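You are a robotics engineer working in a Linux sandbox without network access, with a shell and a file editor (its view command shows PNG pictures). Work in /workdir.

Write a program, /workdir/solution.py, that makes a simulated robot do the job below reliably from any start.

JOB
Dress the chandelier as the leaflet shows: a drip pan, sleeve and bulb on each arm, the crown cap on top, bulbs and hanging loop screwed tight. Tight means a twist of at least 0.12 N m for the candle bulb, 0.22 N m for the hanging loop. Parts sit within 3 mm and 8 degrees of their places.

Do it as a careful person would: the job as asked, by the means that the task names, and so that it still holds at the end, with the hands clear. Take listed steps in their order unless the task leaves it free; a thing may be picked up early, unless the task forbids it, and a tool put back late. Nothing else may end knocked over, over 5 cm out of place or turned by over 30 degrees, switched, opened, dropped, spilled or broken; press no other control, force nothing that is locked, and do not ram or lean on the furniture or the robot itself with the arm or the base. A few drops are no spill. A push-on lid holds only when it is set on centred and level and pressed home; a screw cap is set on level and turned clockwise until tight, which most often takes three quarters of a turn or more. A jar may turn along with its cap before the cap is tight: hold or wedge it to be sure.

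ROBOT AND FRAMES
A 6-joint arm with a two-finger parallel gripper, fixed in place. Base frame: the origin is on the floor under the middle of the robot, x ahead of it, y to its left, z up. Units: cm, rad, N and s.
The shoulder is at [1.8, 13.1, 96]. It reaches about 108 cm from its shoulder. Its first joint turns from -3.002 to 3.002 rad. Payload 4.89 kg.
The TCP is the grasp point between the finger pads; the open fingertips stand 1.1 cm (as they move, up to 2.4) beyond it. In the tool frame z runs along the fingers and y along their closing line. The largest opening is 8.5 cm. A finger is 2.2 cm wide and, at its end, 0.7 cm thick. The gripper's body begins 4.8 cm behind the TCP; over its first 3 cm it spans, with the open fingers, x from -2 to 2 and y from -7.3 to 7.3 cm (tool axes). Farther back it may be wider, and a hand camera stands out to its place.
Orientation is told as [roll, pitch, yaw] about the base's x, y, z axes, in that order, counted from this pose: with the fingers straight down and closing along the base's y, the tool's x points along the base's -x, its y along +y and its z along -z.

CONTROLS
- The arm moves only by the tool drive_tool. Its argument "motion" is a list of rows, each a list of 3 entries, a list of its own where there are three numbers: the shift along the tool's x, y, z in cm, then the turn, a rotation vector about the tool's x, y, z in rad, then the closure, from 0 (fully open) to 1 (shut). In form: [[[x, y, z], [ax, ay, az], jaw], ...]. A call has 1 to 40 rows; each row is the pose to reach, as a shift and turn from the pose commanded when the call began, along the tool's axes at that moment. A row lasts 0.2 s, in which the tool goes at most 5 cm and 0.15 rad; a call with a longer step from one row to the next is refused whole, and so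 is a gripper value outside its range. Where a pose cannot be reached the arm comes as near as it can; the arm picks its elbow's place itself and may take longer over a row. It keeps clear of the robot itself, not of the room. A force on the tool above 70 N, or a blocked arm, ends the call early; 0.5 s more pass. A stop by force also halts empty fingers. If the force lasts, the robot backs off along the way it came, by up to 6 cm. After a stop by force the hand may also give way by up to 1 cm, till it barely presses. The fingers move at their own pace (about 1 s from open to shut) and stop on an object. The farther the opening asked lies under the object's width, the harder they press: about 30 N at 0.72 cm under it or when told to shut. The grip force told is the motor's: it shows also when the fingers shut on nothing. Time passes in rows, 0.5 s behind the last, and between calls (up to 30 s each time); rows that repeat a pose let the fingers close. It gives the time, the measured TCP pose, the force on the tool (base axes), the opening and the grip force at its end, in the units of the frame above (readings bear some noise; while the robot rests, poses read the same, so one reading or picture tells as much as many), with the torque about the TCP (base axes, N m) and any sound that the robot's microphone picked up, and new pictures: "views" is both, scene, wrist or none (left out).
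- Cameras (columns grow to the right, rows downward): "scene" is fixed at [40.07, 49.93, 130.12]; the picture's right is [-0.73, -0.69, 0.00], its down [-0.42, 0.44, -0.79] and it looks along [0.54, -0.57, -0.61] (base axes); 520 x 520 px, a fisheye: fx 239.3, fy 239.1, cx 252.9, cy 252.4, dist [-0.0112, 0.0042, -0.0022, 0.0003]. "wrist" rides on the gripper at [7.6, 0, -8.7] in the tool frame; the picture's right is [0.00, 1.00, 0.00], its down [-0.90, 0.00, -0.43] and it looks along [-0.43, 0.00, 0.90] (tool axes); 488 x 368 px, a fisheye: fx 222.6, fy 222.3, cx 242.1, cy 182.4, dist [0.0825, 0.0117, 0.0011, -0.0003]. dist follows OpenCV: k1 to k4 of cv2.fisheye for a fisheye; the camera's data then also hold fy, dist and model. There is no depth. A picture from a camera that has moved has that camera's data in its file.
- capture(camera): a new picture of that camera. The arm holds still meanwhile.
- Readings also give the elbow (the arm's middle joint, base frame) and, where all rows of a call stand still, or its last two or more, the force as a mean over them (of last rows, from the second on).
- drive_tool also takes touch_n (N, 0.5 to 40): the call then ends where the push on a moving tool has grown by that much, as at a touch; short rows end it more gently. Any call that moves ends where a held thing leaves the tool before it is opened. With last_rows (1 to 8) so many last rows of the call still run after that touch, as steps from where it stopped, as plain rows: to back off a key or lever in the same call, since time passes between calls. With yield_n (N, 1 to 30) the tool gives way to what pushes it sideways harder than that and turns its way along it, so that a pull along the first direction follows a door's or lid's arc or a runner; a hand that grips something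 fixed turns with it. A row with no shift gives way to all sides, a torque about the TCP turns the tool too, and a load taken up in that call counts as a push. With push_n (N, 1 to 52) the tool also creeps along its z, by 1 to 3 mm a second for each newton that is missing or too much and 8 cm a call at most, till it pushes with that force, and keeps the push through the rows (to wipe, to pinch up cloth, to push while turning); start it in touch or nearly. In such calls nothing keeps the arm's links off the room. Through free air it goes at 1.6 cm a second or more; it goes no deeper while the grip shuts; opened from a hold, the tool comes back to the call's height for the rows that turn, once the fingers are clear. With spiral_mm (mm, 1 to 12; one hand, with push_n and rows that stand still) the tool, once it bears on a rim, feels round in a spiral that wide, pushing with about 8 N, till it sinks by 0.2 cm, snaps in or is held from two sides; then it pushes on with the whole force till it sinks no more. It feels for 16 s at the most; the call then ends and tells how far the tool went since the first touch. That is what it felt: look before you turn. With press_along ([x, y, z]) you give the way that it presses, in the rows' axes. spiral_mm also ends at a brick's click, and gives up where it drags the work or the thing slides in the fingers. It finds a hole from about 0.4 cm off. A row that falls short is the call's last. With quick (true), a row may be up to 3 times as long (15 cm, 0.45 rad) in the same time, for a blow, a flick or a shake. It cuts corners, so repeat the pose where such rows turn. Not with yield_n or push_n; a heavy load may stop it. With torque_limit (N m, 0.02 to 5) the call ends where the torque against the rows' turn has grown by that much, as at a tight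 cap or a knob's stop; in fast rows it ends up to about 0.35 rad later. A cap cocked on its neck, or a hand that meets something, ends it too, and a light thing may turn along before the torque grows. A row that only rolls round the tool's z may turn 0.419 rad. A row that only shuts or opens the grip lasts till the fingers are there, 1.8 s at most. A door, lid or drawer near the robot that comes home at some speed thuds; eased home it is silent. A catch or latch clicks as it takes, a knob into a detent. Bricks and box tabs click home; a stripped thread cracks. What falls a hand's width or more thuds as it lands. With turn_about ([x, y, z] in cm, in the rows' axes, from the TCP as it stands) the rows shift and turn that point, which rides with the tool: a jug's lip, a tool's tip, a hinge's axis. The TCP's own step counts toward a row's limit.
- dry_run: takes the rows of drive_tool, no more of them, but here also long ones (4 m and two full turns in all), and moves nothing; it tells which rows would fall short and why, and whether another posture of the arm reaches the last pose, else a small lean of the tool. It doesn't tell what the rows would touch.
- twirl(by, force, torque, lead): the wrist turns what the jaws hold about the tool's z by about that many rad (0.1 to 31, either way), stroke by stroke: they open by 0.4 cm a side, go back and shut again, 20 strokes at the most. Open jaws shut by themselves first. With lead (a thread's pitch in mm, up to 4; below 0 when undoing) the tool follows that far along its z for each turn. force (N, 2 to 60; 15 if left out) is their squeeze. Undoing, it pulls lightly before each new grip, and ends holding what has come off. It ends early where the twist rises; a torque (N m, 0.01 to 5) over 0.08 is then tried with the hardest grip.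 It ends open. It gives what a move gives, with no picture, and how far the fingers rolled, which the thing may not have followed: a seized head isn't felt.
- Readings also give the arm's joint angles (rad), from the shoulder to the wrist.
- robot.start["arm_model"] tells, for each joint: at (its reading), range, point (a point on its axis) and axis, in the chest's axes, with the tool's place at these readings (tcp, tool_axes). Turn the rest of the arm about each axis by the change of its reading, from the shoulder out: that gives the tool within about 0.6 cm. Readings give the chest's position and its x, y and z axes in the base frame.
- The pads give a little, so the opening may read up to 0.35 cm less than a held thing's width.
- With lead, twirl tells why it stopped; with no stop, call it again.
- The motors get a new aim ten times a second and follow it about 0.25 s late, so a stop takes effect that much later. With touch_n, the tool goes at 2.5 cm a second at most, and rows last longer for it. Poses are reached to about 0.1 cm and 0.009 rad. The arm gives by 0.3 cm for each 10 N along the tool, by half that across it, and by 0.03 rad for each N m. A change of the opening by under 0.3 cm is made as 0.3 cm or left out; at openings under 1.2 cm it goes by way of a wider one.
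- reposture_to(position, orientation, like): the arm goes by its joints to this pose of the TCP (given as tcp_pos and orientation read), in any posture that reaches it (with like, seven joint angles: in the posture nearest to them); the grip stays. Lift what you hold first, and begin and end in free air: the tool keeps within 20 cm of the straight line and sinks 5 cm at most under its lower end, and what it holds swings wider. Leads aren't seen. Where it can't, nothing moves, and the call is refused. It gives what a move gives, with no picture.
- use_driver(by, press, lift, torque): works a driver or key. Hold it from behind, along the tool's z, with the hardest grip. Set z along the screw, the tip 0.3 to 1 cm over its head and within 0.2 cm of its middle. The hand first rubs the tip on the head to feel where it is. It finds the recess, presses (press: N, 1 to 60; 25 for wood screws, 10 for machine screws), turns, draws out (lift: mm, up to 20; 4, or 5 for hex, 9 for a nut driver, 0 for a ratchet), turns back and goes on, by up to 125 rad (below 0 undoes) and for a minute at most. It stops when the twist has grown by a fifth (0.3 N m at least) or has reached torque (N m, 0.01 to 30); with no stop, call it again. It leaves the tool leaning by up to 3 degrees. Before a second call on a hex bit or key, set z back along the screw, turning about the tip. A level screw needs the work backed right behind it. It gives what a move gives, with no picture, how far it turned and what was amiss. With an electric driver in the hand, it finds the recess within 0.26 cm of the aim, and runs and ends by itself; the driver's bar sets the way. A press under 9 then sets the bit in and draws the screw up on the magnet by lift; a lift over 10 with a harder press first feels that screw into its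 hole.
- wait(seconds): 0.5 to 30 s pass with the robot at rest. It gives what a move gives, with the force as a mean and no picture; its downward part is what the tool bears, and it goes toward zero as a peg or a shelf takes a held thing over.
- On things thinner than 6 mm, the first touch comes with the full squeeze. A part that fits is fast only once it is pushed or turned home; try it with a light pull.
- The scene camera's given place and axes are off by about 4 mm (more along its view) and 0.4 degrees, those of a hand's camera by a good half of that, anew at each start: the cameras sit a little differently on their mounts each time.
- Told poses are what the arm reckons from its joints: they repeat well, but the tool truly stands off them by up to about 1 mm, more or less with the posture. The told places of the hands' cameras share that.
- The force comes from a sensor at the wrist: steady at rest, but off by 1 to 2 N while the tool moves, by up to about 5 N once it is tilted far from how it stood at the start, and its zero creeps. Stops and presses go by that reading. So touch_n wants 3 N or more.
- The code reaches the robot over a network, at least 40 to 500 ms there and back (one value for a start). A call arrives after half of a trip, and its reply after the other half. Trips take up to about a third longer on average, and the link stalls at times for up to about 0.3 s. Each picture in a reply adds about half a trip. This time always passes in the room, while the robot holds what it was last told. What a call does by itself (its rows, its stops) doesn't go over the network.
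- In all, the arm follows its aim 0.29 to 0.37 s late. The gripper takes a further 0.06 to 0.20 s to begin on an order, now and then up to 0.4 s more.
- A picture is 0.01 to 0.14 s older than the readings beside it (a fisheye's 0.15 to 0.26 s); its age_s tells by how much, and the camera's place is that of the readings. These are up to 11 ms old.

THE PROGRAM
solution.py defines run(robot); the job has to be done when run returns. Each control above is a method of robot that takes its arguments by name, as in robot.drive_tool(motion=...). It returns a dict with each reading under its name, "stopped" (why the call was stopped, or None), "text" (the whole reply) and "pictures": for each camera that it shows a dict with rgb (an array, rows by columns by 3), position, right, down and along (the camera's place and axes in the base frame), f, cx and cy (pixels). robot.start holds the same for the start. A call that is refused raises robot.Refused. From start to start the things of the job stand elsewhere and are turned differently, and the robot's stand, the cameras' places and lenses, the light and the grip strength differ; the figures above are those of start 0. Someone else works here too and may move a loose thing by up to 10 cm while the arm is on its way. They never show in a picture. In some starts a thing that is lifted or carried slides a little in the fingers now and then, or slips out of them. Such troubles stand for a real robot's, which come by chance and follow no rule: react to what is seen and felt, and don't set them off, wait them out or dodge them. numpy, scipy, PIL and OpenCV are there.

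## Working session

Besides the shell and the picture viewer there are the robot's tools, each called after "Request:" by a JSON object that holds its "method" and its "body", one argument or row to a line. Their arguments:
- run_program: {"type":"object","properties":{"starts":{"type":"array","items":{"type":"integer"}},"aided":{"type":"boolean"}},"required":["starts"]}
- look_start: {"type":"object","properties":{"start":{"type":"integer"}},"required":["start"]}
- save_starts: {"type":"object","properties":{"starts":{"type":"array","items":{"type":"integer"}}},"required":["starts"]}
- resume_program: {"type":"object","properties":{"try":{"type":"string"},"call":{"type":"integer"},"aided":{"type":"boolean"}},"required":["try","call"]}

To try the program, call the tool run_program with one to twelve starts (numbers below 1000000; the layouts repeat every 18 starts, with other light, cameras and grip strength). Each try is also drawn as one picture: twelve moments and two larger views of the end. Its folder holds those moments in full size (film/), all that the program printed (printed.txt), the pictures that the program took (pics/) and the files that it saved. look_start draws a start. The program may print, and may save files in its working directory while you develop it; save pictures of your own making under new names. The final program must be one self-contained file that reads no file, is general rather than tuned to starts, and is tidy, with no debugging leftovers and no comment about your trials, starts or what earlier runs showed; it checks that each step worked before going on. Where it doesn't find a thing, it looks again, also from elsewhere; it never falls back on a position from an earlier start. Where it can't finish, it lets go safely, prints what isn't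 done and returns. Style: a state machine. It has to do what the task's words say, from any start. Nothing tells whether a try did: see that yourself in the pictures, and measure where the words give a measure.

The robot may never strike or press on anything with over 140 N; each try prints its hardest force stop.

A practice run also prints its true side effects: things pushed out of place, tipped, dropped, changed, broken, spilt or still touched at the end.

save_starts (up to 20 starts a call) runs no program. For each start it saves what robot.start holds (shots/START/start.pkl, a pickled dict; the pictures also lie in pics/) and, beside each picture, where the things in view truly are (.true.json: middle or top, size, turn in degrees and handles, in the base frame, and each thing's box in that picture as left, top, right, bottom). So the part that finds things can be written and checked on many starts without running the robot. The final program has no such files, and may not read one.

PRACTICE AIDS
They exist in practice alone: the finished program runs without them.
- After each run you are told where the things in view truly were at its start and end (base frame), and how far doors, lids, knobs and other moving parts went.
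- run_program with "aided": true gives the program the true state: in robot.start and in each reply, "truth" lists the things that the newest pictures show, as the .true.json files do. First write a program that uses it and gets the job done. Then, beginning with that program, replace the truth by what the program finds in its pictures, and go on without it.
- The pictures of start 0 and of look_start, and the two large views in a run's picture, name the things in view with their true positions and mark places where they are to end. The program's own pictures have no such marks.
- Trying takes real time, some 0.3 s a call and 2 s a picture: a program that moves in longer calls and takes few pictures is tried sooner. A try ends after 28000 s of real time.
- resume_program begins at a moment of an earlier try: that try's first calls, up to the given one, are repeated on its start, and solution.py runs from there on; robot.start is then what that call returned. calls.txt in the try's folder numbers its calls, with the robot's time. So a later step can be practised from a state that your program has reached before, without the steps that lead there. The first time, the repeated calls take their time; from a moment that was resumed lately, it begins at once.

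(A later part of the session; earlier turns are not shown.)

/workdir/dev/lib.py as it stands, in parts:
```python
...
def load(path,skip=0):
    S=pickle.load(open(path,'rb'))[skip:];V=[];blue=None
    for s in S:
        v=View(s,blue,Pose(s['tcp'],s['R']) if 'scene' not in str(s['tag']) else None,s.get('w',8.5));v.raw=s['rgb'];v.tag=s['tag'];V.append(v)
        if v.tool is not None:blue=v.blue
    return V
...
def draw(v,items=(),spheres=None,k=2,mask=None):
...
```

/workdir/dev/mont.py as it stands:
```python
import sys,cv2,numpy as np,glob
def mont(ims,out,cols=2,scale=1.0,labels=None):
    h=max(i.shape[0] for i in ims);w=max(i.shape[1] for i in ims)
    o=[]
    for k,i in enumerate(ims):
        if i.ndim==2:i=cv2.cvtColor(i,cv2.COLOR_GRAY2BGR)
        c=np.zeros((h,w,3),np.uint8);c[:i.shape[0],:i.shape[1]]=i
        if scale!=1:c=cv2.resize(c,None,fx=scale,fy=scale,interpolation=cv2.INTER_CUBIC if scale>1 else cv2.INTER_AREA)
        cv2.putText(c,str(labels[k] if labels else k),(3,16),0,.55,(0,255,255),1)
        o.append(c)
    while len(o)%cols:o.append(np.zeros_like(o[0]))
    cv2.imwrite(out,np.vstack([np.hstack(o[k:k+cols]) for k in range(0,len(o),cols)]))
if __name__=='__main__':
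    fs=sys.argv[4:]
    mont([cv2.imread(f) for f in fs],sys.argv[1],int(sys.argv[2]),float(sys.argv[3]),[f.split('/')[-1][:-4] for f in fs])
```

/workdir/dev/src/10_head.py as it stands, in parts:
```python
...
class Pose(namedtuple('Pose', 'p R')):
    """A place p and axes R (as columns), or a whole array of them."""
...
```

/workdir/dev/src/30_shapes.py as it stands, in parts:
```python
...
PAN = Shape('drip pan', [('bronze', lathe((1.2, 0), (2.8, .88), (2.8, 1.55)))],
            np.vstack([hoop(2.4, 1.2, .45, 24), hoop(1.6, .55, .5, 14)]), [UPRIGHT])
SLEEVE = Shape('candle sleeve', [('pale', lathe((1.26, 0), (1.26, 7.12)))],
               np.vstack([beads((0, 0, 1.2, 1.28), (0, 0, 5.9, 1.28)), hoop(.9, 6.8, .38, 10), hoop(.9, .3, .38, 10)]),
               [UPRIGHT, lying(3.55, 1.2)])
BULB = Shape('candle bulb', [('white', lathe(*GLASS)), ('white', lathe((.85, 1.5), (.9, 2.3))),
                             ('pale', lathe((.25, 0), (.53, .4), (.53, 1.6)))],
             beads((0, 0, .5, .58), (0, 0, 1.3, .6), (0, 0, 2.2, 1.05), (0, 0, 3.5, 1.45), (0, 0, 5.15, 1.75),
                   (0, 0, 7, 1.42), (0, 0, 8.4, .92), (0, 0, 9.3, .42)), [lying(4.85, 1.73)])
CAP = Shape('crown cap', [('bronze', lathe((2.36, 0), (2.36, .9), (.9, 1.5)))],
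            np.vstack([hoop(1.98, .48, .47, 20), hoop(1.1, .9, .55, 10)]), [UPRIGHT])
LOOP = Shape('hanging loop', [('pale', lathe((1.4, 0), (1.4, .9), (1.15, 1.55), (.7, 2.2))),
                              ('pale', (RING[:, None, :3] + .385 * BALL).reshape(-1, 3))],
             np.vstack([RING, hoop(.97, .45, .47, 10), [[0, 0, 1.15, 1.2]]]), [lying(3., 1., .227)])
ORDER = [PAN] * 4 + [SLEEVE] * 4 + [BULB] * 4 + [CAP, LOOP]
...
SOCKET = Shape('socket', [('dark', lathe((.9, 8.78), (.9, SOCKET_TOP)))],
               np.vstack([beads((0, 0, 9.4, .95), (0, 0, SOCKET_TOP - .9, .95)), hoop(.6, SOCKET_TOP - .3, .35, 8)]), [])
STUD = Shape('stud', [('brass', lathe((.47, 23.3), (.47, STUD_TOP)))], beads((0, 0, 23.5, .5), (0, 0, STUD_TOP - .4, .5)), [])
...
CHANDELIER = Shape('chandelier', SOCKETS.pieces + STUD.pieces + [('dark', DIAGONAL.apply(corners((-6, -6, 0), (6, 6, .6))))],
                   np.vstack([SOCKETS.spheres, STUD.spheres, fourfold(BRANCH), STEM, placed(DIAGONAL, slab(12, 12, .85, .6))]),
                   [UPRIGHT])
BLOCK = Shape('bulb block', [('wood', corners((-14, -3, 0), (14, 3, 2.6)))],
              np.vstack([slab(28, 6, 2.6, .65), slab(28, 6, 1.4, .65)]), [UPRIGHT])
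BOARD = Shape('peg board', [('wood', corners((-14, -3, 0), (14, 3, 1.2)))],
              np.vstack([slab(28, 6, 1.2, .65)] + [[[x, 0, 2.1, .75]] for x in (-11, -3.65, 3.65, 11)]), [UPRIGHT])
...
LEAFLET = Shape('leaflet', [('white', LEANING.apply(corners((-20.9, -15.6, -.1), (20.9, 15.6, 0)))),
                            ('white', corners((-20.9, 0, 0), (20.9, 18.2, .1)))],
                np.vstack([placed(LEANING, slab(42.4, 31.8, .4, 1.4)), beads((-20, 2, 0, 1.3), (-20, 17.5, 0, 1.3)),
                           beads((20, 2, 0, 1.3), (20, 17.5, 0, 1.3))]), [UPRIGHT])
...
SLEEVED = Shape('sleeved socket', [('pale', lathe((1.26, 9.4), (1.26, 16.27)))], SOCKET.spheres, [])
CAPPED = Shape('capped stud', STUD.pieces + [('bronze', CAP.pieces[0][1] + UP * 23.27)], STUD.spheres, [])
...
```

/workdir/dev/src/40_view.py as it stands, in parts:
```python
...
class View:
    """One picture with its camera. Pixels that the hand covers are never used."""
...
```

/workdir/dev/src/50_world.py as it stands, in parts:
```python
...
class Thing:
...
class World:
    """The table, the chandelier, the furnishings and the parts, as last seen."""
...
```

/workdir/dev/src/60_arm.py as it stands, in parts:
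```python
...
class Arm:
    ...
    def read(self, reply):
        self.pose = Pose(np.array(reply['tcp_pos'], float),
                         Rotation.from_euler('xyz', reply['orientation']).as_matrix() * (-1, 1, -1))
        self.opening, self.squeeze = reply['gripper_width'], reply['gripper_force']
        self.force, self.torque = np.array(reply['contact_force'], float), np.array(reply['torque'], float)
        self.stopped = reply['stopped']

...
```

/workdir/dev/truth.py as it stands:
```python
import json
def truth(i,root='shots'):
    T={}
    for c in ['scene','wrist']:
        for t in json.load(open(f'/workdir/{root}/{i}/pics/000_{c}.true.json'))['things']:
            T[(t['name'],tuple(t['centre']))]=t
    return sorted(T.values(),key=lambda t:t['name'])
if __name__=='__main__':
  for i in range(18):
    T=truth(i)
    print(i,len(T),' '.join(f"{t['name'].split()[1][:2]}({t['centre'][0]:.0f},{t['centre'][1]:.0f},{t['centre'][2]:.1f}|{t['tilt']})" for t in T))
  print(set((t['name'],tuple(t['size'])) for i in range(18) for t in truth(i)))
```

Request:
{"method": "run_program", "body": {
  "starts": [11,1,2,7,9,13],
  "aided": true
}}

```text
start 11: the program ran to its end; ended at 2759 s after 917 calls; force stops 0; side effects: none; picture: runs/021_start11/film.png
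truly, at the start (base frame, cm): drip pan middle [45.4, -2.1, 74.8], turned 32.0 degrees; candle sleeve middle [43.1, 17.0, 77.5], turned -74.0 degrees; drip pan middle [49.3, 31.5, 74.8], turned 3.0 degrees; candle sleeve middle [60.1, -2.2, 77.5], turned 21.0 degrees; drip pan middle [50.1, 20.9, 74.8], turned 80.0 degrees; candle sleeve middle [52.9, -17.6, 77.5], turned 10.0 degrees; drip pan middle [80.4, -22.0, 74.8], turned 155.0 degrees; candle sleeve middle [66.5, 29.0, 77.5], turned 140.0 degrees; crown cap middle [64.2, -54.7, 74.7], turned 27.0 degrees; candle bulb middle [52.1, -56.7, 75.7], turned -126.0 degrees; candle bulb middle [77.6, -50.2, 75.7], turned 101.0 degrees; candle bulb middle [64.2, -6.0, 75.7], turned 60.0 degrees; candle bulb middle [52.2, -48.9, 75.7], turned -146.0 degrees; hanging loop middle [80.9, -39.0, 75.0], turned 45.0 degrees
truly, at the end (base frame, cm): drip pan middle [51.6, -5.1, 83.6], turned 32.0 degrees; candle sleeve middle [51.6, -24.9, 86.7], turned 97.0 degrees; drip pan middle [71.4, -24.9, 83.6], turned 38.0 degrees; candle sleeve middle [71.4, -24.9, 86.7], turned -169.0 degrees; drip pan middle [51.6, -24.9, 83.6], turned 88.0 degrees; candle sleeve middle [51.5, -5.1, 86.7], turned 110.0 degrees; drip pan middle [71.4, -5.1, 83.6], turned 168.0 degrees; candle sleeve middle [71.4, -5.0, 86.7], turned -17.0 degrees; crown cap middle [61.5, -14.9, 98.0], turned -167.0 degrees; candle bulb middle [51.6, -5.1, 93.7], turned -105.0 degrees; candle bulb middle [51.6, -24.9, 93.7], turned 59.0 degrees; candle bulb middle [71.4, -24.9, 93.7], turned -14.0 degrees; candle bulb middle [71.4, -5.1, 93.7], turned -94.0 degrees; hanging loop middle [61.5, -15.0, 102.6], turned 87.0 degrees; bulb block middle [59.0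, -38.5, 75.3], turned -90.0 degrees
check: the hanging loop does not sit on its post
choose: no hanging loop is within reach
choose: no hanging loop is within reach
choose: no hanging loop is within reach
Not done: a hanging loop is not on.

start 1: the program ran to its end; ended at 2729 s after 833 calls; force stops 0; side effects: none; picture: runs/021_start1/film.png
truly, at the start (base frame, cm): drip pan middle [89.8, -12.5, 74.8], turned -174.0 degrees; candle sleeve middle [88.2, -4.1, 77.5], turned -40.0 degrees; drip pan middle [63.7, -14.8, 74.8], turned -127.0 degrees; candle sleeve middle [64.4, -0.5, 77.5], turned -115.0 degrees; drip pan middle [78.8, 1.1, 74.8], turned -28.0 degrees; candle sleeve middle [66.3, -22.7, 77.5], turned -162.0 degrees; drip pan middle [39.2, -58.2, 74.8], turned 102.0 degrees; candle sleeve middle [50.2, -18.1, 77.5], turned 10.0 degrees; crown cap middle [58.9, -70.2, 74.7], turned -17.0 degrees; candle bulb middle [52.8, -24.8, 75.7], turned 120.0 degrees; candle bulb middle [66.2, -43.4, 75.7], turned -1.0 degrees; candle bulb middle [43.8, -66.3, 75.7], turned -160.0 degrees; candle bulb middle [23.0, -45.2, 75.7], turned 162.0 degrees; hanging loop middle [49.5, -40.1, 75.0], turned 146.0 degrees
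truly, at the end (base frame, cm): drip pan middle [61.1, -18.9, 83.6], turned -154.0 degrees; candle sleeve middle [75.1, -32.9, 86.7], turned 158.0 degrees; drip pan middle [61.1, -46.9, 83.6], turned 42.0 degrees; candle sleeve middle [61.3, -46.9, 86.7], turned 84.0 degrees; drip pan middle [47.2, -32.8, 83.6], turned -25.0 degrees; candle sleeve middle [61.1, -18.9, 86.7], turned 10.0 degrees; drip pan middle [75.2, -32.8, 83.6], turned 102.0 degrees; candle sleeve middle [47.2, -32.9, 86.7], turned -149.0 degrees; crown cap middle [61.2, -32.8, 98.0], turned 153.0 degrees; candle bulb middle [47.2, -32.9, 93.7], turned -105.0 degrees; candle bulb middle [61.2, -46.9, 93.7], turned 70.0 degrees; candle bulb middle [75.2, -32.9, 93.7], turned -108.0 degrees; candle bulb middle [61.2, -18.9, 93.7], turned 120.0 degrees; hanging loop middle [61.2, -32.9, 101.7], turned 72.0 degrees
approach: the candle bulb is no longer where it was
solution.py:1471: RuntimeWarning: invalid value encountered in arccos
  L(f"== {n} call {_S['call']} clock {_S['clock']}", self.thing.shape.name if self.thing else '', f'fitted {len(self.world.fitted)}', f'turns {self.turns:.2f} arc {len(self.arc.p)} tilt {np.degrees(np.arccos(-self.arc.R[0, 2, 2])):.0f}' if n == 'stroke' else '')

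start 2: the program ran to its end; ended at 1888 s after 577 calls; force stops 0; side effects: none; picture: runs/021_start2/film.png
truly, at the start (base frame, cm): drip pan middle [79.5, 15.4, 74.8], turned -10.0 degrees; candle sleeve middle [69.4, -5.3, 77.5], turned -115.0 degrees; drip pan middle [71.9, -14.0, 74.8], turned -77.0 degrees; candle sleeve middle [85.1, -19.7, 77.5], turned 162.0 degrees; drip pan middle [95.8, 4.2, 74.8], turned -98.0 degrees; candle sleeve middle [93.3, 12.1, 77.5], turned 30.0 degrees; drip pan middle [23.0, -33.8, 74.8], turned 136.0 degrees; candle sleeve middle [58.3, -7.3, 77.5], turned -37.0 degrees; crown cap middle [36.0, -44.2, 74.7], turned 5.0 degrees; candle bulb middle [57.6, -32.0, 75.7], turned -32.0 degrees; candle bulb middle [75.0, -27.6, 75.7], turned 37.0 degrees; candle bulb middle [28.5, -40.1, 75.7], turned -86.0 degrees; candle bulb middle [66.7, -29.2, 75.7], turned 144.0 degrees; hanging loop middle [52.8, -57.5, 75.0], turned -22.0 degrees
truly, at the end (base frame, cm): drip pan middle [61.2, -32.7, 83.6], turned -12.0 degrees; candle sleeve middle [47.1, -18.8, 86.7], turned 68.0 degrees; drip pan middle [61.2, -4.8, 83.6], turned -72.0 degrees; candle sleeve middle [61.1, -4.7, 86.7], turned -31.0 degrees; drip pan middle [47.1, -18.7, 83.6], turned -94.0 degrees; candle sleeve middle [75.2, -18.6, 86.7], turned -125.0 degrees; drip pan middle [75.1, -18.8, 83.6], turned 149.0 degrees; candle sleeve middle [61.2, -32.7, 86.7], turned 123.0 degrees; crown cap middle [36.0, -44.2, 74.7], turned 5.0 degrees; candle bulb middle [47.2, -18.7, 94.4], turned -89.0 degrees; candle bulb middle [61.2, -4.7, 93.7], turned 84.0 degrees; candle bulb middle [61.2, -32.7, 93.7], turned -91.0 degrees; candle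 bulb middle [75.2, -18.7, 94.4], turned -111.0 degrees; hanging loop middle [52.8, -57.5, 75.0], turned -22.0 degrees; cedar block middle [-7.1, -66.5, 75.1], turned -125.0 degrees
check: the candle bulb does not sit on its post
check: the candle bulb does not sit on its post
approach: the candle bulb is no longer where it was
survey: the arm fell short
Not done: a candle bulb is not on.
Not done: a candle bulb is not on.
Not done: a crown cap is not on.
Not done: a hanging loop is not on.

start 7: the program ran to its end; ended at 1141 s after 387 calls; force stops 1, the hardest at 87 N; side effects: ch bulb0 is still touched; picture: runs/021_start7/film.png
truly, at the start (base frame, cm): drip pan middle [85.1, -2.3, 74.8], turned -46.0 degrees; candle sleeve middle [74.1, -11.2, 77.5], turned 57.0 degrees; drip pan middle [67.4, -25.8, 74.8], turned 57.0 degrees; candle sleeve middle [46.2, -34.3, 77.5], turned -63.0 degrees; drip pan middle [91.4, -25.4, 74.8], turned 118.0 degrees; candle sleeve middle [60.8, -54.5, 77.5], turned -146.0 degrees; drip pan middle [68.3, -72.5, 74.8], turned 129.0 degrees; candle sleeve middle [75.7, -56.2, 77.5], turned 65.0 degrees; crown cap middle [71.6, -60.1, 74.7], turned -45.0 degrees; candle bulb middle [32.5, -67.0, 75.7], turned 176.0 degrees; candle bulb middle [26.1, -63.0, 75.7], turned -168.0 degrees; candle bulb middle [75.0, -48.3, 75.7], turned 9.0 degrees; candle bulb middle [82.2, -49.8, 75.7], turned 12.0 degrees; hanging loop middle [45.9, -81.5, 75.0], turned -162.0 degrees
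truly, at the end (base frame, cm): drip pan middle [50.8, -43.5, 83.6], turned -51.0 degrees; candle sleeve middle [78.7, -43.6, 86.7], turned -131.0 degrees; drip pan middle [64.7, -57.5, 83.6], turned -106.0 degrees; candle sleeve middle [64.7, -57.5, 86.7], turned 138.0 degrees; drip pan middle [64.7, -29.6, 83.6], turned 135.0 degrees; candle sleeve middle [64.6, -29.6, 86.7], turned 23.0 degrees; drip pan middle [78.7, -43.5, 83.6], turned 130.0 degrees; candle sleeve middle [50.7, -43.5, 86.7], turned -128.0 degrees; crown cap middle [55.6, -34.7, 74.7], turned -45.0 degrees; candle bulb middle [50.7, -43.5, 94.4], turned -87.0 degrees; candle bulb middle [26.1, -63.0, 75.7], turned -168.0 degrees; candle bulb middle [78.7, -43.5, 94.4], turned -29.0 degrees; candle bulb middle [95.8, -11.3, 75.7], turned -148.0 degrees; hanging loop middle [45.9, -81.5, 75.0], turned -162.0 degrees; bulb block middle [46.3, -58.3, 75.3], turned -135.0 degrees; peg board middle [78.8, -25.8, 75.3], turned -135.0 degrees
grip: the way out is blocked
check: the candle bulb does not sit on its post
check: the candle bulb does not sit on its post
approach: stopped in row 7: the force on the tool passed its limit at 87 N (the readings are from after the stop); the commanded pose is now the measured one
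Not done: a candle bulb is not on.
Not done: a candle bulb is not on.
Not done: a candle bulb is not on.
Not done: a candle bulb is not on.
Not done: a crown cap is not on.
Not done: a hanging loop is not on.

start 9: the program ran to its end; ended at 984 s after 348 calls; force stops 0; side effects: none; picture: runs/021_start9/film.png
truly, at the start (base frame, cm): drip pan middle [22.6, 61.4, 74.8], turned 40.0 degrees; candle sleeve middle [21.3, 48.3, 77.5], turned 66.0 degrees; drip pan middle [10.9, 70.1, 74.8], turned 176.0 degrees; candle sleeve middle [15.1, 75.6, 77.5], turned -38.0 degrees; drip pan middle [33.5, 73.0, 74.8], turned -145.0 degrees; candle sleeve middle [42.4, 55.2, 77.5], turned -9.0 degrees; drip pan middle [71.3, 15.5, 74.8], turned 0.0 degrees; candle sleeve middle [36.7, 53.4, 77.5], turned -26.0 degrees; crown cap middle [45.0, 38.0, 74.7], turned -50.0 degrees; candle bulb middle [86.5, 34.7, 75.7], turned 98.0 degrees; candle bulb middle [65.6, 6.9, 75.7], turned -109.0 degrees; candle bulb middle [50.5, 27.2, 75.7], turned 54.0 degrees; candle bulb middle [62.9, 58.0, 75.7], turned -171.0 degrees; hanging loop middle [75.4, 54.1, 75.0], turned 25.0 degrees
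truly, at the end (base frame, cm): drip pan middle [54.1, 61.0, 83.6], turned 36.0 degrees; candle sleeve middle [54.1, 33.0, 86.7], turned -132.0 degrees; drip pan middle [54.1, 33.0, 83.6], turned 19.0 degrees; candle sleeve middle [54.1, 60.9, 86.7], turned 135.0 degrees; drip pan middle [40.1, 47.1, 83.6], turned -123.0 degrees; candle sleeve middle [68.1, 47.0, 86.7], turned 161.0 degrees; drip pan middle [68.1, 47.1, 83.6], turned -3.0 degrees; candle sleeve middle [40.1, 47.1, 86.7], turned 145.0 degrees; crown cap middle [45.0, 38.0, 74.7], turned -50.0 degrees; candle bulb middle [86.5, 34.7, 75.7], turned 98.0 degrees; candle bulb middle [68.1, 47.0, 94.4], turned -87.0 degrees; candle bulb middle [82.2, 5.5, 75.7], turned -56.0 degrees; candle bulb middle [85.9, 18.0, 75.7], turned -63.0 degrees; hanging loop middle [75.4, 54.1, 75.0], turned 25.0 degrees; bulb block middle [68.9, 28.6, 75.3], turned -45.0 degrees; peg board middle [36.4, 61.2, 75.3], turned -45.0 degrees
set_down: the candle bulb is not where it was laid
set_down: the candle bulb is not where it was laid
approach: the drip pan is no longer where it was
insert: the candle bulb is stuck
Not done: a candle bulb is not on.
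Not done: a candle bulb is not on.
Not done: a candle bulb is not on.
Not done: a candle bulb is not on.
Not done: a crown cap is not on.
Not done: a hanging loop is not on.

start 13: the program ran to its end; ended at 792 s after 278 calls; force stops 0; side effects: none; picture: runs/021_start13/film.png
truly, at the start (base frame, cm): drip pan middle [61.4, 44.5, 74.8], turned 41.0 degrees; candle sleeve middle [64.9, 22.2, 77.5], turned -18.0 degrees; drip pan middle [82.8, 41.3, 74.8], turned 151.0 degrees; candle sleeve middle [81.9, 11.6, 77.5], turned -167.0 degrees; drip pan middle [75.1, 49.9, 74.8], turned 95.0 degrees; candle sleeve middle [58.6, 33.8, 77.5], turned 71.0 degrees; drip pan middle [80.6, -39.5, 74.8], turned 158.0 degrees; candle sleeve middle [66.7, 13.8, 77.5], turned -77.0 degrees; crown cap middle [79.8, -13.8, 74.7], turned 124.0 degrees; candle bulb middle [63.3, -11.4, 75.7], turned 120.0 degrees; candle bulb middle [69.3, -41.1, 75.7], turned -156.0 degrees; candle bulb middle [98.0, -35.8, 75.7], turned 128.0 degrees; candle bulb middle [64.7, 0.1, 75.7], turned 157.0 degrees; hanging loop middle [90.6, -5.5, 75.0], turned 50.0 degrees
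truly, at the end (base frame, cm): drip pan middle [86.4, 9.9, 83.6], turned 38.0 degrees; candle sleeve middle [64.9, 22.2, 77.5], turned -18.0 degrees; candle sleeve middle [81.9, 11.6, 77.5], turned -167.0 degrees; candle sleeve middle [86.4, 9.9, 86.7], turned -122.0 degrees; candle sleeve middle [66.7, 13.8, 77.5], turned -77.0 degrees; crown cap middle [79.8, -13.8, 74.7], turned 124.0 degrees; candle bulb middle [63.2, -48.3, 75.7], turned -104.0 degrees; candle bulb middle [71.6, -46.4, 75.7], turned -158.0 degrees; candle bulb middle [98.0, -35.8, 75.7], turned 128.0 degrees; candle bulb middle [64.7, 0.1, 75.7], turned 157.0 degrees; hanging loop middle [69.7, 33.0, 75.0], turned -133.0 degrees; peg board middle [80.3, 20.0, 75.3], turned -90.0 degrees; chandelier leaflet middle [107.8, 22.2, 87.3], turned -90.0 degrees; bulb block middle [79.4, -24.7, 75.3], turned -103.0 degrees
carry: stopped in row 8: the held thing left the tool; the commanded pose is now the measured one
approach: the fingers touched something on the way to the candle sleeve
approach: the fingers touched something on the way to the candle sleeve
approach: the fingers touched something on the way to the candle sleeve
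Not done: a candle sleeve is not on.
Not done: a candle sleeve is not on.
Not done: a candle sleeve is not on.
Not done: a candle bulb is not on.
Not done: a candle bulb is not on.
Not done: a candle bulb is not on.
Not done: a candle bulb is not on.
Not done: a crown cap is not on.
Not done: a hanging loop is not on.
```

```bash
cd /workdir/dev; cat > mis.py <<'E'
import sys,re
# usage: mis.py run before [which]  -> lines before each mishap
run=sys.argv[1];n=int(sys.argv[2]);which=eval(sys.argv[3]) if len(sys.argv)>3 else None
L=open(f'/workdir/runs/{run}/log.txt').read().split('\n')
def short(l):
    l=re.sub(r' +',' ',l).replace('[ ','[').replace(' ]',']').replace('candle ','').replace('drip ','').replace('hanging ','').replace('crown ','')
    l=re.sub(r' T \[[^]]*\]','',l);return l[:170]
k=0
for i,l in enumerate(L):
    if l.startswith('!!'):
        if which is None or k in which:print(f'--- {run} mishap {k} line {i}');print('\n'.join(short(x) for x in L[max(0,i-n):i+1]))
        k+=1
E
python3 mis.py 021_start11 26 [0]; python3 mis.py 021_start2 15 [0,1]
```

```text
--- 021_start11 mishap 0 line 772
== carry call 611 clock 2003.4 loop fitted 13 
 #612 n37 [61.88 -28.55 105.] e [0.15 -0.04 0.08] [5 5 -3] F [2. -0.5 -0.8] w 2.6 17.8 
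 #613 n39 [73.33 -28.99 103.82] e [0.15 -0.12 0.05] [7 2 -2] F [-1.9 1.2 -5.1] w 2.55 17.9 
 #614 n23 [63.95 -15.12 110.28] e [0.22 -0.07 0.12] [3 1 -4] F [-1.2 1. -7.3] w 2.55 17.6 
 #615 n10 [63.91 -15.12 103.26] e [0.18 -0.07 0.1] [4 3 -3] F [-1.8 1.5 -6.9] w 2.55 17.3 
== align call 615 clock 2028.7 loop fitted 13 
 fit pic88 loop match 0.44 seen 0.19 at [65.31 -15.13 105.58] moved [0.03 0. -0.04] [-0. -0.1 -0.] T[65.3, -15.1, 105.5] 88.0 1 d=[-0.01 0.03 -0.08]
 fit pic88 capped stud match 0.11 seen 0.76 at [61.59 -15.03 74.01] moved [-0.02 0.02 0.01] [0. 0. 0.] 
 #617 n4 [60.18 -15.01 101.61] e [-0.03 0.04 0.01] [4 1 -1] F [-1.8 1.5 -7.5] w 2.55 17.7 
== insert call 617 clock 2030.6 loop fitted 13 
 #618 n4 [60.27 -15.08 101.] e [0.06 -0.03 0.] [-1 -7 0] F [-1.4 1.5 -7.2] w 2.55 17.6 
 #619 n12 touch_ [60.23 -15.02 100.34] e [0.02 0.03 0.6] [-6 -3 1] F [-1.2 1.2 -5.7] w 2.55 15.6 row 9: the force on the tool changed by as much as
 #620 n3 push_n spiral [60.23 -15.03 100.34] e [0. -0.01 0.] [2 -1 7] F [-2. -0.1 -6.3] w 2.55 15.1 row 3: it sank and bears again, or is held from tw
 #621 n3 [60.23 -15.03 100.34] e [0. 0. 0.] [0 0 1] F [-1.3 1.4 -6.5] w 4.2 0.0 
 #622 n12 touch_ [55.27 -15.03 100.34] e [0.04 0.02 -0.02] [0 0 -2] F [-0.9 1.7 -6.8] w 4.2 0.1 
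== check call 622 clock 2044.2 loop fitted 14 
 fit pic89 loop match 0.42 seen 1.00 at [61.64 -15. 102.54] moved [0.02 0.04 -0.06] [-0.3 0.2 -4.7] T[61.5, -15.0, 102.6] 87.0 0 d=[-0.14 0. 0.06]
 #624 n23 [55.3 -15.03 114.4] e [0.07 0.02 0.04] [0 0 0] F [-1.6 1.4 -6.6] w 4.2 0.0 
 #625 n39 [70.44 -18.8 112.28] e [0.01 0.03 -0.] [-1 2 -1] F [-2.1 1.4 -4.3] w 4.2 0.1 
 #626 n39 [67.18 -5.24 113.96] e [0.02 0.05 -0.04] [0 0 -3] F [0.1 -0.3 -0.8] w 4.2 0.1 
 #627 n9 [63.57 -2.22 116.] e [0.02 -0.02 -0.] [-2 -2 4] F [1. 0.1 -0.6] w 4.2 0.1 
 #628 n7 [63.57 -2.17 109.] e [0.02 0.03 0.] [0 -2 4] F [0.6 -0.1 -0.2] w 4.2 0.0 
 #630 n27 [50.24 -8.8 109.03] e [0.05 0.03 0.03] [-1 -2 -3] F [1.5 0. 0.2] w 4.2 0.0 
 #632 n21 [51.85 -23.61 109.04] e [-0.01 0.04 0.04] [1 2 3] F [1. 0.8 0.] w 4.2 0.0 
 fit pic92 loop match 0.42 seen 1.00 at [61.64 -15. 102.54] moved [0.02 0.04 -0.06] [-0.3 0.2 -4.7] T[61.5, -15.0, 102.6] 87.0 0 d=[-0.14 0. 0.06]
 fit pic92 loop match 0.29 seen 1.00 at [61.64 -15.05 102.8] moved [0.03 0.01 -0.3] [0.1 -0. 11.4] T[61.5, -15.0, 102.6] 87.0 0 d=[-0.14 0.05 -0.2]
!! MISHAP check Mishap('the loop does not sit on its post')
--- 021_start2 mishap 0 line 342
 #250 n3 [74.96 -19.92 96.47] e [-0.01 -0.02 0.04] [-5 -5 -2] F [-0.5 0.7 -0.6] w 3.39 16.8 
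 #251 n16 touch_ [74.96 -19.86 95.31] e [-0.01 0.04 0.52] [1 1 0] F [0.3 0.3 0.8] w 3.39 17.8 row 14: the force on the tool changed by as much a
 #252 n3 push_n spiral [74.96 -19.85 95.29] e [0. 0.01 -0.02] [4 -3 4] F [1.5 0.6 0.9] w 3.39 17.3 row 3: it sank and bears again, or is held from tw
 #253 n3 [74.96 -19.86 95.29] e [0. -0.01 0.] [0 0 0] F [0.4 0.2 0.2] w 5.04 0.1 
 #254 n12 touch_ [74.32 -23.66 98.54] e [0. -0.03 0.04] [0 0 0] F [-0.1 0.5 0.] w 5.04 0.1 
== check call 254 clock 830.7 bulb fitted 9 
 fit pic59 bulb match 0.36 seen 1.00 at [75.18 -18.79 94.56] moved [0.02 -0.02 0.16] [-0. -0.2 -0.] T[75.2, -18.7, 94.4] -111.0 0 d=[0.02 0.09 -0.16]
 #256 n14 [66.77 -21.09 112.55] e [0.01 -0.08 0.05] [0 0 0] F [0.4 0.6 0.] w 5.04 0.0 
 #257 n39 [75.18 -7.74 108.72] e [-0.02 -0.01 0.04] [0 4 3] F [0. -0.5 -0.5] w 5.04 0.1 
 #258 n6 [76.5 -5.82 109.] e [-0.03 0.02 -0.] [3 2 1] F [-0.1 -0.7 -0.4] w 5.04 0.1 
 #260 n26 [63.49 -13.14 109.05] e [-0. -0.05 0.05] [-2 0 2] F [0.6 -0.4 -0.8] w 5.04 0.1 
 #262 n20 [65.87 -27.86 109.03] e [0.03 -0.05 0.03] [0 4 -1] F [0.1 -0.4 -0.7] w 5.04 0.1 
 fit pic62 bulb match 0.44 seen 2.99 at [75.19 -18.79 94.57] moved [0.02 -0.05 0.16] [-0.3 -0.2 0.] T[75.2, -18.7, 94.4] -111.0 0 d=[0.01 0.09 -0.17]
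 fit pic62 bulb match 0.44 seen 2.99 at [75.19 -18.8 94.6] moved [0.03 -0.06 -0.3] [-0.5 -0.3 0.] T[75.2, -18.7, 94.4] -111.0 0 d=[0.01 0.1 -0.2]
 fit pic62 bulb match 0.37 seen 2.86 at [75.2 -18.79 94.87] moved [0.03 -0.02 -0.53] [-0.1 -0.2 -0.] T[75.2, -18.7, 94.4] -111.0 0 d=[0. 0.09 -0.47]
!! MISHAP check Mishap('the bulb does not sit on its post')
--- 021_start2 mishap 1 line 399
 #306 n3 [46.95 -19.77 96.34] e [0.02 0.03 -0.02] [-2 4 0] F [-0.1 0.2 -0.4] w 3.39 17.3 
 #307 n15 touch_ [46.97 -19.85 95.31] e [0.04 -0.05 0.62] [4 -4 0] F [-0.1 1.1 1.] w 3.39 17.7 row 12: the force on the tool changed by as much a
 #308 n3 push_n spiral [46.98 -19.85 95.29] e [0.01 0. -0.02] [3 2 12] F [1.2 0.8 0.5] w 3.39 17.6 row 3: it sank and bears again, or is held from tw
 #309 n3 [46.98 -19.85 95.29] e [0. 0. 0.] [3 0 -2] F [-0.1 0.8 0.4] w 5.04 0.0 
 #310 n13 touch_ [46.28 -23.66 98.48] e [-0.05 -0.02 0.] [3 0 -2] F [-0.2 0.9 0.] w 5.04 0.0 
== check call 310 clock 1010.1 bulb fitted 9 
 fit pic79 bulb match 0.20 seen 1.00 at [47.17 -18.8 94.55] moved [-0.03 -0. 0.14] [0.1 0.1 -0.] T[47.2, -18.7, 94.4] -89.0 0 d=[0.03 0.1 -0.15]
 #312 n7 [46.29 -23.66 105.5] e [-0.04 -0.02 0.02] [1 0 -2] F [-0.5 0.3 -0.6] w 5.04 0.1 
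 #313 n39 [50.33 -12.59 106.53] e [0. -0.06 0.06] [1 -3 -2] F [0. -0.4 -0.3] w 5.04 0.1 
 #314 n22 [51.95 -6.74 109.09] e [-0.04 -0.03 0.09] [0 -2 2] F [-0.3 -0.2 -1.2] w 5.04 0.1 
 #316 n29 [37.47 -10.14 109.02] e [-0.01 -0. 0.02] [0 -6 -5] F [0.3 -0.3 -0.7] w 5.04 0.0 
 #318 n22 [35.69 -25.01 109.] e [-0.04 -0.06 0.] [0 0 -3] F [0. 0.1 -0.7] w 5.04 0.1 
 fit pic82 bulb match 0.40 seen 3.02 at [47.17 -18.76 94.54] moved [-0.02 0.03 0.13] [0. 0.1 0.] T[47.2, -18.7, 94.4] -89.0 0 d=[0.03 0.06 -0.14]
 fit pic82 bulb match 0.41 seen 2.96 at [47.19 -18.76 94.59] moved [0. 0.01 -0.31] [-0.2 0. 0.] T[47.2, -18.7, 94.4] -89.0 0 d=[0.01 0.06 -0.19]
 fit pic82 bulb match 0.32 seen 2.88 at [47.15 -18.77 95.02] moved [-0.06 0.03 -0.38] [0.2 0.3 0.] T[47.2, -18.7, 94.4] -89.0 0 d=[0.05 0.07 -0.62]
!! MISHAP check Mishap('the bulb does not sit on its post')
```

```bash
cd /workdir/dev; cat > rec.py <<'E'
from lib import *
SH={s.name:s for s in (PAN,SLEEVE,BULB,CAP,LOOP,CHANDELIER,BLOCK,BOARD,LEAFLET,SOCKET,STUD,SLEEVED,CAPPED)}
_c={}
def rec(run):
    if run not in _c:_c[run]=pickle.load(open(f'/workdir/runs/{run}/rec.pkl','rb'))
    return _c[run]
def view(run,n):
    r=rec(run)[n-1];p=dict(r['pic']);p['rgb']=cv2.imdecode(p['rgb'],1)
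    v=View(p,r['blue'],Pose(*r['tool']),r['w']);v.camera=v.told*Pose(*r['seat']);v.raw=p['rgb'];v.r=r;return v
def world_at(r):
    W=World();T=[Thing(SH[n],Pose(*p)) for n,p in r['things']]
    W.chandelier=T[0];W.furnishings=[t for t in T if t.shape in (BLOCK,BOARD,LEAFLET)]
    parts=[t for t in T if t.shape in ORDER];W.fitted=[t for t in parts if t.pose.p[2]>82];W.loose=[t for t in parts if t.pose.p[2]<=82]
    if 'table' in r and r['table']:W.table,W.half=Pose(*r['table'][0]),r['table'][1]
    return W
def shown(run,n,k=1.4,things=False):
    v=view(run,n);it=[(SH[s],Pose(*b),(0,0,255)) for s,a,b in v.r['fits']][:2]
    if things:it+=[(SH[s],Pose(*p),(0,255,0)) for s,p in v.r['things']]
    return draw(v,it,k=k)
if __name__=='__main__':
    L=eval(sys.argv[1]);k=float(sys.argv[2]) if len(sys.argv)>2 else 1.
    mont([shown(r,n,k) for r,n in L],'m.png',2 if k>1.1 else 3,1,[f'{r[4:]} {n}' for r,n in L])
E
python3 rec.py "[('021_start2',79),('021_start2',59),('021_start2',81),('021_start11',88),('021_start11',89),('021_start11',91)]"
```

```text
(no output)
```

View /workdir/dev/m.png

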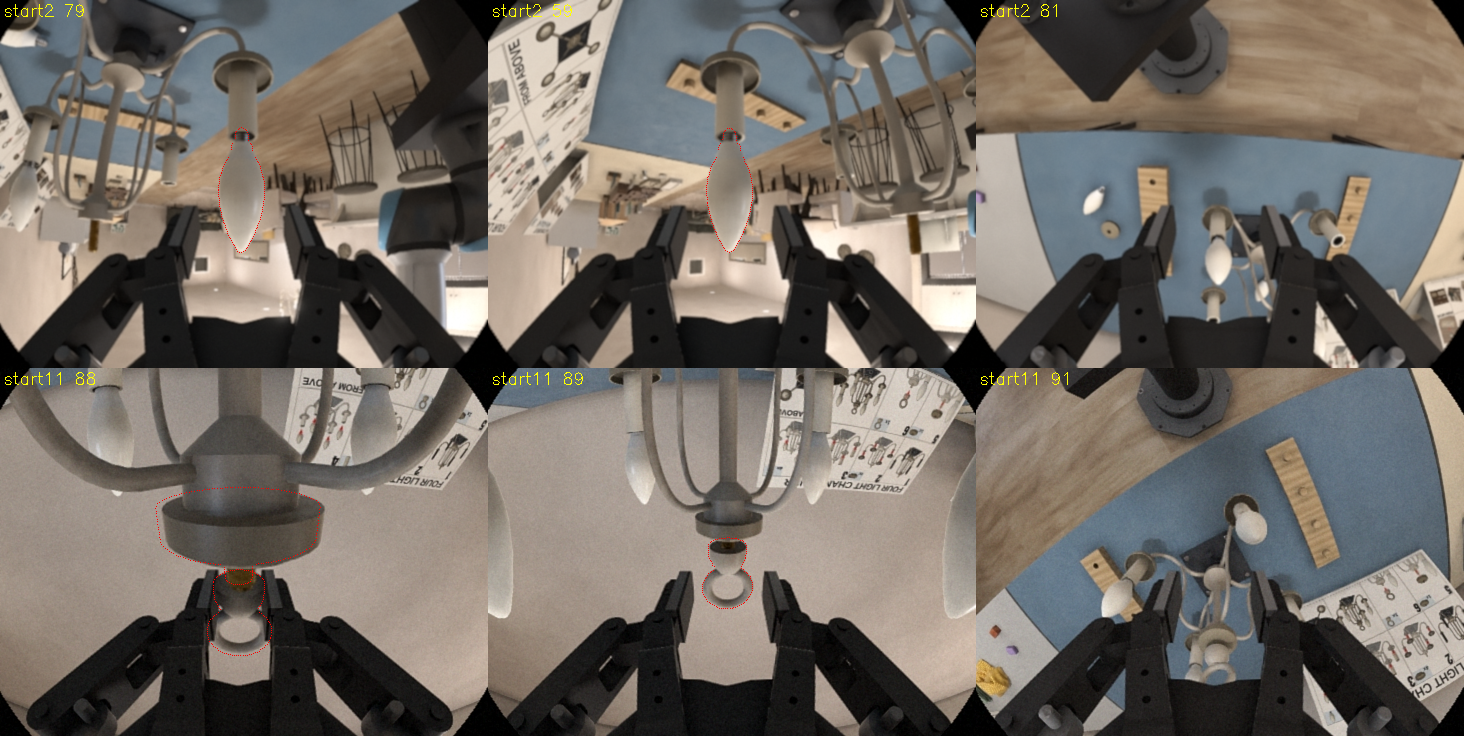

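```bash
cd /workdir/dev; python3 mis.py 021_start2 7 [2,3];  python3 mis.py 021_start7 13 [0,3]; python3 mis.py 021_start9 19 [0,3]; python3 mis.py 021_start9 7 [1,2]
```

```text
--- 021_start2 mishap 2 line 646
 pick aside=False cost 0.3 h 5.15 w 3.45 pitch 40 open 5.2 at [47.21 -18.8 94.47]
 #534 n3 [61.18 -4.77 101.18] e [-0.04 -0. 0.01] [0 0 13] F [-0.2 -0.8 -1.7] w 5.29 0.1 
 #535 n7 [61.2 -4.81 108.11] e [-0.02 -0.04 -0.06] [0 0 13] F [0.3 -0.9 -1.4] w 5.29 0.0 
 #536 n39 [46.5 -22.13 106.67] e [0.23 -0.19 -0.] [0 -4 13] F [0.1 0. -0.9] w 5.29 0.0 
 #537 n2 [46.09 -22.49 106.74] e [0.16 -0.2 -0.02] [-3 1 13] F [0.1 0.3 -0.8] w 5.29 0.0 
 #538 n8 [46.12 -22.5 99.76] e [0.19 -0.21 0.] [-1 1 13] F [-0.5 0.4 0.1] w 5.29 0.2 
 fit pic113 bulb match 0.33 seen 1.00 at [47.14 -18.86 94.51] moved [-0.06 -0.06 0.02] [0. -0.1 -0.] T[47.2, -18.7, 94.4] -89.0 0 d=[0.06 0.16 -0.11]
!! MISHAP approach Mishap('the bulb is no longer where it was')
--- 021_start2 mishap 3 line 670
 #566 n39 [63.98 7.33 110.29] e [0.14 -0.11 -0.12] [-4 6 -4] F [0.3 -0.6 -0.4] w 8.51 0.3 
 #567 n16 [57.1 -0.07 108.87] e [0.11 -0.06 -0.13] [-3 3 -3] F [0.5 -0.9 -0.9] w 8.51 0.0 
 #569 n19 [48.08 -0.06 108.94] e [0.09 -0.05 -0.06] [-2 2 -3] F [0.6 -1.2 -0.9] w 8.51 0.1 
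 #571 n15 [44.08 -17.79 108.93] e [0.03 -0.03 -0.07] [0 -1 -5] F [0.2 -0.4 -0.7] w 8.51 0.0 
 #573 n15 [32.93 -32.18 109.12] e [-0.06 0. 0.12] [-2 6 -4] F [0.3 -1. -0.3] w 8.51 0.1 
 #575 n15 [16.83 -40.45 109.09] e [-0.03 0.13 0.09] [1 3 -5] F [1. -0.4 -0.8] w 8.51 0.1 
 #577 n15 [3.6 -41.77 109.19] e [4.9 -0.4 0.19] [0 0 112] F [0.3 -0.8 -0.6] w 8.51 0.2 
!! MISHAP survey Mishap('the arm fell short')
--- 021_start7 mishap 0 line 32
== choose call 30 clock 78.0 fitted 0 
== approach call 30 clock 78.0 bulb fitted 0 
 pick aside=True cost 2.6 h 3.2 w 3.3 pitch 90 open 5.1 at [82.3 -49.83 75.73]
 #31 n3 [67.37 -56.03 108.98] e [0.01 0.04 -0.02] [-1 2 3] F [0.4 0.4 0.5] w 5.13 0.0 
 #32 n37 [80.65 -49.69 88.36] e [-0.07 0. -0.] [2 2 4] F [0.2 0.1 0.5] w 5.13 0.1 
 #33 n6 [82.02 -48.19 85.24] e [-0.05 0.02 -0.07] [4 0 -1] F [0.1 0.1 0.] w 5.13 0.1 
 fit pic15 bulb match 0.74 seen 1.00 at [82.35 -49.86 75.73] moved [0.07 -0.01 0.] [0. 0. -0.3] T[82.2, -49.8, 75.7] 12.0 90 d=[-0.15 0.06 -0.03]
 #35 n23 touch_ [81.89 -48.67 77.65] e [-0.23 -0.45 0.34] [-3 -4 -2] F [0.1 0.7 0.6] w 5.13 0.1 
== grip call 35 clock 108.9 bulb fitted 0 
 fit pic16 bulb match 0.68 seen 0.86 at [82.35 -49.81 75.73] moved [-0.07 0.04 0.] [-0. -0. 0.8] T[82.2, -49.8, 75.7] 12.0 90 d=[-0.15 0.01 -0.03]
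 #37 n8 touch_ [81.82 -48.77 77.43] e [-0.28 -0.6 0.12] [-3 1 -11] F [0.5 0.5 0.4] w 5.13 0.0 
 #38 n3 [81.86 -48.85 77.34] e [0.04 -0.08 -0.09] [0 -3 2] F [-0.5 0.6 1.4] w 3.43 23.5 
 #39 n14 touch_ [81.8 -48.82 77.38] e [-0.34 -0.1 -5.64] [-1 -1 -2] F [0.2 0.1 0.5] w 3.43 23.6 row 2: the force on the tool changed by as much as
!! MISHAP grip Mishap('the way out is blocked')
--- 021_start7 mishap 3 line 449
 #376 n9 [64.84 -33.95 108.96] e [-0.03 0.05 -0.04] [-1 3 5] F [-1. -0.5 0.6] w 8.53 0.0 
 #378 n9 [71.67 -17.54 108.89] e [0.01 0.06 -0.11] [-1 -2 3] F [-1.5 -0.8 0.3] w 8.53 0.1 
 #380 n9 [73.86 0.07 108.97] e [-0.12 0.07 -0.03] [0 -4 5] F [-0.7 -0.4 0.5] w 8.53 0.0 
 #382 n39 [57.54 -14.54 109.9] e [-0.03 0.05 -0.06] [0 6 1] F [-0.7 -0.3 0.3] w 8.53 0.1 
 #383 n16 [50.73 -17.23 108.97] e [-0.06 -0.03 -0.03] [-3 3 0] F [-0.2 0. 0.5] w 8.53 0.1 
 seat [0.12 0.25 0.01] [-1. 0.07 1.53] chandelier [64.79 -43.49 74.] loose 5 pics 110 awkward []
 cpu 25
== choose call 384 clock 1116.6 bulb fitted 8 
== approach call 384 clock 1116.6 bulb fitted 8 
 pick aside=False cost 0.4 h 5.15 w 3.45 pitch 50 open 5.2 at [26.2 -62.97 75.73]
 #385 n3 [50.75 -17.22 108.96] e [-0.04 -0.02 -0.04] [-3 3 1] F [-0.1 -0.1 0.3] w 5.24 0.0 
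 #386 n39 [48.48 -42.29 101.89] e [-0.05 0.03 -0.04] [1 -1 3] F [-0.5 -0.1 0.3] w 5.24 0.1 
 #387 n39 [48.19 -43.05 101.66] e [14.8 19.14 13.84] [-230 13 -110] F [0.3 4.9 3.3] w 5.24 0.9 row 7: the force on the tool passed its limit at 8
!! MISHAP approach Mishap('stopped in row 7: the force on the tool passed its limit at 87 N (the readings are from after the stop); the commanded pose is now the measured
--- 021_start9 mishap 0 line 49
 #43 n19 [50.04 26.58 89.43] e [0.02 -0.06 0.09] [-1 4 -1] F [0. -0.2 0.8] w 5.24 0.2 
 #44 n9 [50.04 26.6 82.36] e [0.02 -0.04 0.02] [-1 4 -1] F [-0.2 -0.2 0.6] w 5.24 0.1 
 fit pic19 bulb match 0.78 seen 1.00 at [50.53 27.34 75.73] moved [0.05 0.07 0.] [0. -0. -0.] T[50.5, 27.2, 75.7] 54.0 90 d=[-0.03 -0.14 -0.03]
 #46 n17 touch_ [50.58 27.49 76.97] e [-0.05 0.01 0.05] [3 -8 -1] F [-0.1 -0.3 1.1] w 5.24 0.1 
== grip call 46 clock 136.4 bulb fitted 0 
 fit pic20 bulb match 0.70 seen 0.95 at [50.54 27.35 75.73] moved [0.01 0.01 0.] [0. -0. 0.] T[50.5, 27.2, 75.7] 54.0 90 d=[-0.04 -0.15 -0.03]
 #48 n3 touch_ [50.69 27.45 76.91] e [0.04 -0.05 -0.01] [-1 4 -1] F [-0.5 0. 0.6] w 5.24 0.0 
 #49 n3 [50.69 27.45 76.92] e [0.04 -0.05 -0.] [-1 4 -1] F [-0.4 0. 0.7] w 3.44 17.0 
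 #50 n18 touch_ [50.03 26.51 84.4] e [0.1 -0.01 -0.02] [-1 4 -1] F [-0.5 0. -0.1] w 3.44 18.3 
== carry call 50 clock 144.6 bulb fitted 0 
 #51 n39 [67.61 13.75 87.77] e [0.06 0.01 -0.02] [0 6 6] F [0.4 -0.3 0.1] w 3.44 17.3 
 #52 n20 [73.38 5.51 89.87] e [0.11 0.05 -0.07] [-1 4 3] F [0.2 -0.3 -0.1] w 3.44 17.7 
 #53 n15 [81.33 6.15 82.83] e [0.09 0.04 -0.11] [-1 4 5] F [0.1 -0.2 -0.1] w 3.44 17.1 
== set_down call 53 clock 161.9 bulb fitted 0 
 #54 n14 touch_ [81.34 6.15 77.88] e [0.1 0.04 -0.06] [-1 4 5] F [0.5 -0.4 0.5] w 3.44 17.5 
 #55 n14 touch_ [81.32 6.13 76.92] e [0.08 0.02 0.28] [-1 4 5] F [0.8 -0.3 0.7] w 3.44 16.7 row 13: the force on the tool changed by as much a
 #56 n3 [81.32 6.13 76.92] e [0. 0. 0.] [0 0 0] F [0.7 -0.5 0.6] w 5.04 0.1 
 #57 n14 touch_ [82.13 6.73 82.3] e [0.02 0.05 -0.04] [0 0 0] F [0.3 -0.3 -0.1] w 5.04 0.1 
 fit pic21 bulb match 0.10 seen 1.00 at [81.35 5.71 75.75] moved [-0.28 -0.27 0.] [0. -0. 3.6] T[82.2, 5.5, 75.7] -56.0 90 d=[0.85 -0.21 -0.05]
!! MISHAP set_down Mishap('the bulb is not where it was laid')
--- 021_start9 mishap 3 line 401
 #335 n18 touch_ [66.44 6.63 76.91] e [0.01 -0.11 0.06] [-1 3 -3] F [-0.2 -1.1 1.3] w 5.24 0.0 
== grip call 335 clock 937.0 bulb fitted 8 
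 fit pic101 bulb match 0.79 seen 0.73 at [65.65 7.03 75.73] moved [-0.01 0.01 -0.] [0. -0. 0.2] T[65.6, 6.9, 75.7] -109.0 90 d=[-0.05 -0.13 -0.03]
 #337 n3 touch_ [66.38 6.77 76.82] e [-0.05 0.01 -0.03] [0 3 -5] F [-0.4 -1.1 1.3] w 5.24 0.0 
 #338 n3 [66.39 6.79 76.83] e [-0.04 0.03 -0.02] [0 4 5] F [-0.3 -1. 1.3] w 3.4 16.9 
 #339 n14 touch_ [66.37 6.83 82.89] e [-0.06 0.07 -0.06] [0 4 5] F [-0.2 -1.1 0.7] w 3.4 17.4 
== carry call 339 clock 944.2 bulb fitted 8 
 #340 n39 [72.82 40.59 97.79] e [-0.13 0.12 0.01] [-2 -3 -3] F [-1.8 -1.4 1.2] w 3.4 17.2 
 #341 n12 [68.5 49.54 105.51] e [-0.1 0.07 -0.02] [2 0 -2] F [-2.7 -1.1 1.5] w 3.4 17.5 
 #342 n7 [68.5 49.53 98.49] e [-0.1 0.06 -0.04] [2 1 0] F [-2.3 -1.1 1.8] w 3.4 17.5 
== align call 342 clock 958.4 bulb fitted 8 
 fit pic102 bulb match 0.15 seen 0.42 at [68.69 50.61 97.71] moved [0. -0. -0.] [0. -0. -0.] T[68.7, 50.7, 97.7] -90.0 0 d=[0.01 0.09 -0.01]
 fit pic102 sleeved socket match 0.95 seen 0.78 at [68.21 47.15 74.01] moved [0.04 0.04 0.01] [-0. 0. 0.] 
 #344 n4 [68.1 46.11 96.97] e [0.08 0.04 0.04] [0 0 -2] F [-2.4 -1. 1.9] w 3.4 17.4 
== insert call 344 clock 960.3 bulb fitted 8 
 #345 n4 [67.92 46.02 96.26] e [-0.1 -0.05 -0.07] [2 1 0] F [-2.1 -1. 1.6] w 3.4 17.2 
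 #346 n15 touch_ [67.94 45.96 95.23] e [-0.08 -0.11 0.55] [-2 5 0] F [-5.2 -3.5 2.5] w 3.4 17.3 row 11: the force on the tool changed by as much a
 #347 n3 push_n spiral [67.87 45.97 95.15] e [-0.07 0.01 -0.08] [1 -11 -61] F [-0.1 -2.5 1.8] w 3.4 17.3 
 #348 n9 [68.38 49.04 98.51] e [-0.22 -0.43 -0.02] [-2 7 -7] F [-2.5 -1.1 1.6] w 3.0 0.0 row 8: the held thing left the tool; the commanded
!! MISHAP insert Mishap('the bulb is stuck')
--- 021_start9 mishap 1 line 96
 #103 n6 [85.3 18.8 82.91] e [-0.13 -0.04 -0.09] [1 3 1] F [0. -0.8 0.4] w 3.49 17.9 
== set_down call 103 clock 299.2 bulb fitted 0 
 #104 n14 touch_ [85.28 18.8 77.93] e [-0.15 -0.04 -0.07] [1 3 1] F [0.2 -0.4 0.7] w 3.49 17.5 
 #105 n14 touch_ [85.32 18.79 77.] e [-0.11 -0.05 0.3] [1 3 1] F [0.2 -0.6 1.1] w 3.49 17.7 row 14: the force on the tool changed by as much a
 #106 n3 [85.32 18.79 77.] e [0. 0. 0.] [0 0 0] F [0.3 -0.6 0.5] w 5.04 0.1 
 #107 n13 touch_ [86.23 19.24 82.38] e [0.05 0.02 -0.04] [0 0 0] F [0.2 -0.6 -0.2] w 5.04 0.1 
 fit pic38 bulb match 0.19 seen 1.00 at [85.8 18.38 75.75] moved [-0.06 0.1 -0.] [-0. -0. 8.4] T[85.9, 18.0, 75.7] -63.0 90 d=[0.1 -0.38 -0.05]
!! MISHAP set_down Mishap('the bulb is not where it was laid')
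--- 021_start9 mishap 2 line 183
== choose call 179 clock 495.7 pan fitted 2 
== approach call 179 clock 495.7 pan fitted 2 
 pick aside=False cost 0.6 h 1.3 w 5.55 pitch 0 open 7.3 at [10.91 70.27 74.96]
 #180 n3 [54.3 61.25 91.15] e [-0.04 0.02 0.04] [3 -4 0] F [-0.2 -0.2 0.] w 7.2 0.1 
 #181 n6 [54.33 61.25 98.12] e [-0.01 0.02 0.01] [3 -4 0] F [-0.3 -0.5 0.2] w 7.48 0.0 
 #182 n37 [10.92 70.37 81.77] e [0.01 0.1 0.04] [0 0 -5] F [0. -0.2 0.6] w 7.48 0.1 
 fit pic61 pan match 0.00 seen 1.00 at [10.87 70.31 74.8] moved [-0.04 0.04 -0.] [-0. 0. -0.] T[9.8, 77.9, 74.8] 178.0 0 d=[-1.07 7.59 -0.]
!! MISHAP approach Mishap('the pan is no longer where it was')
```

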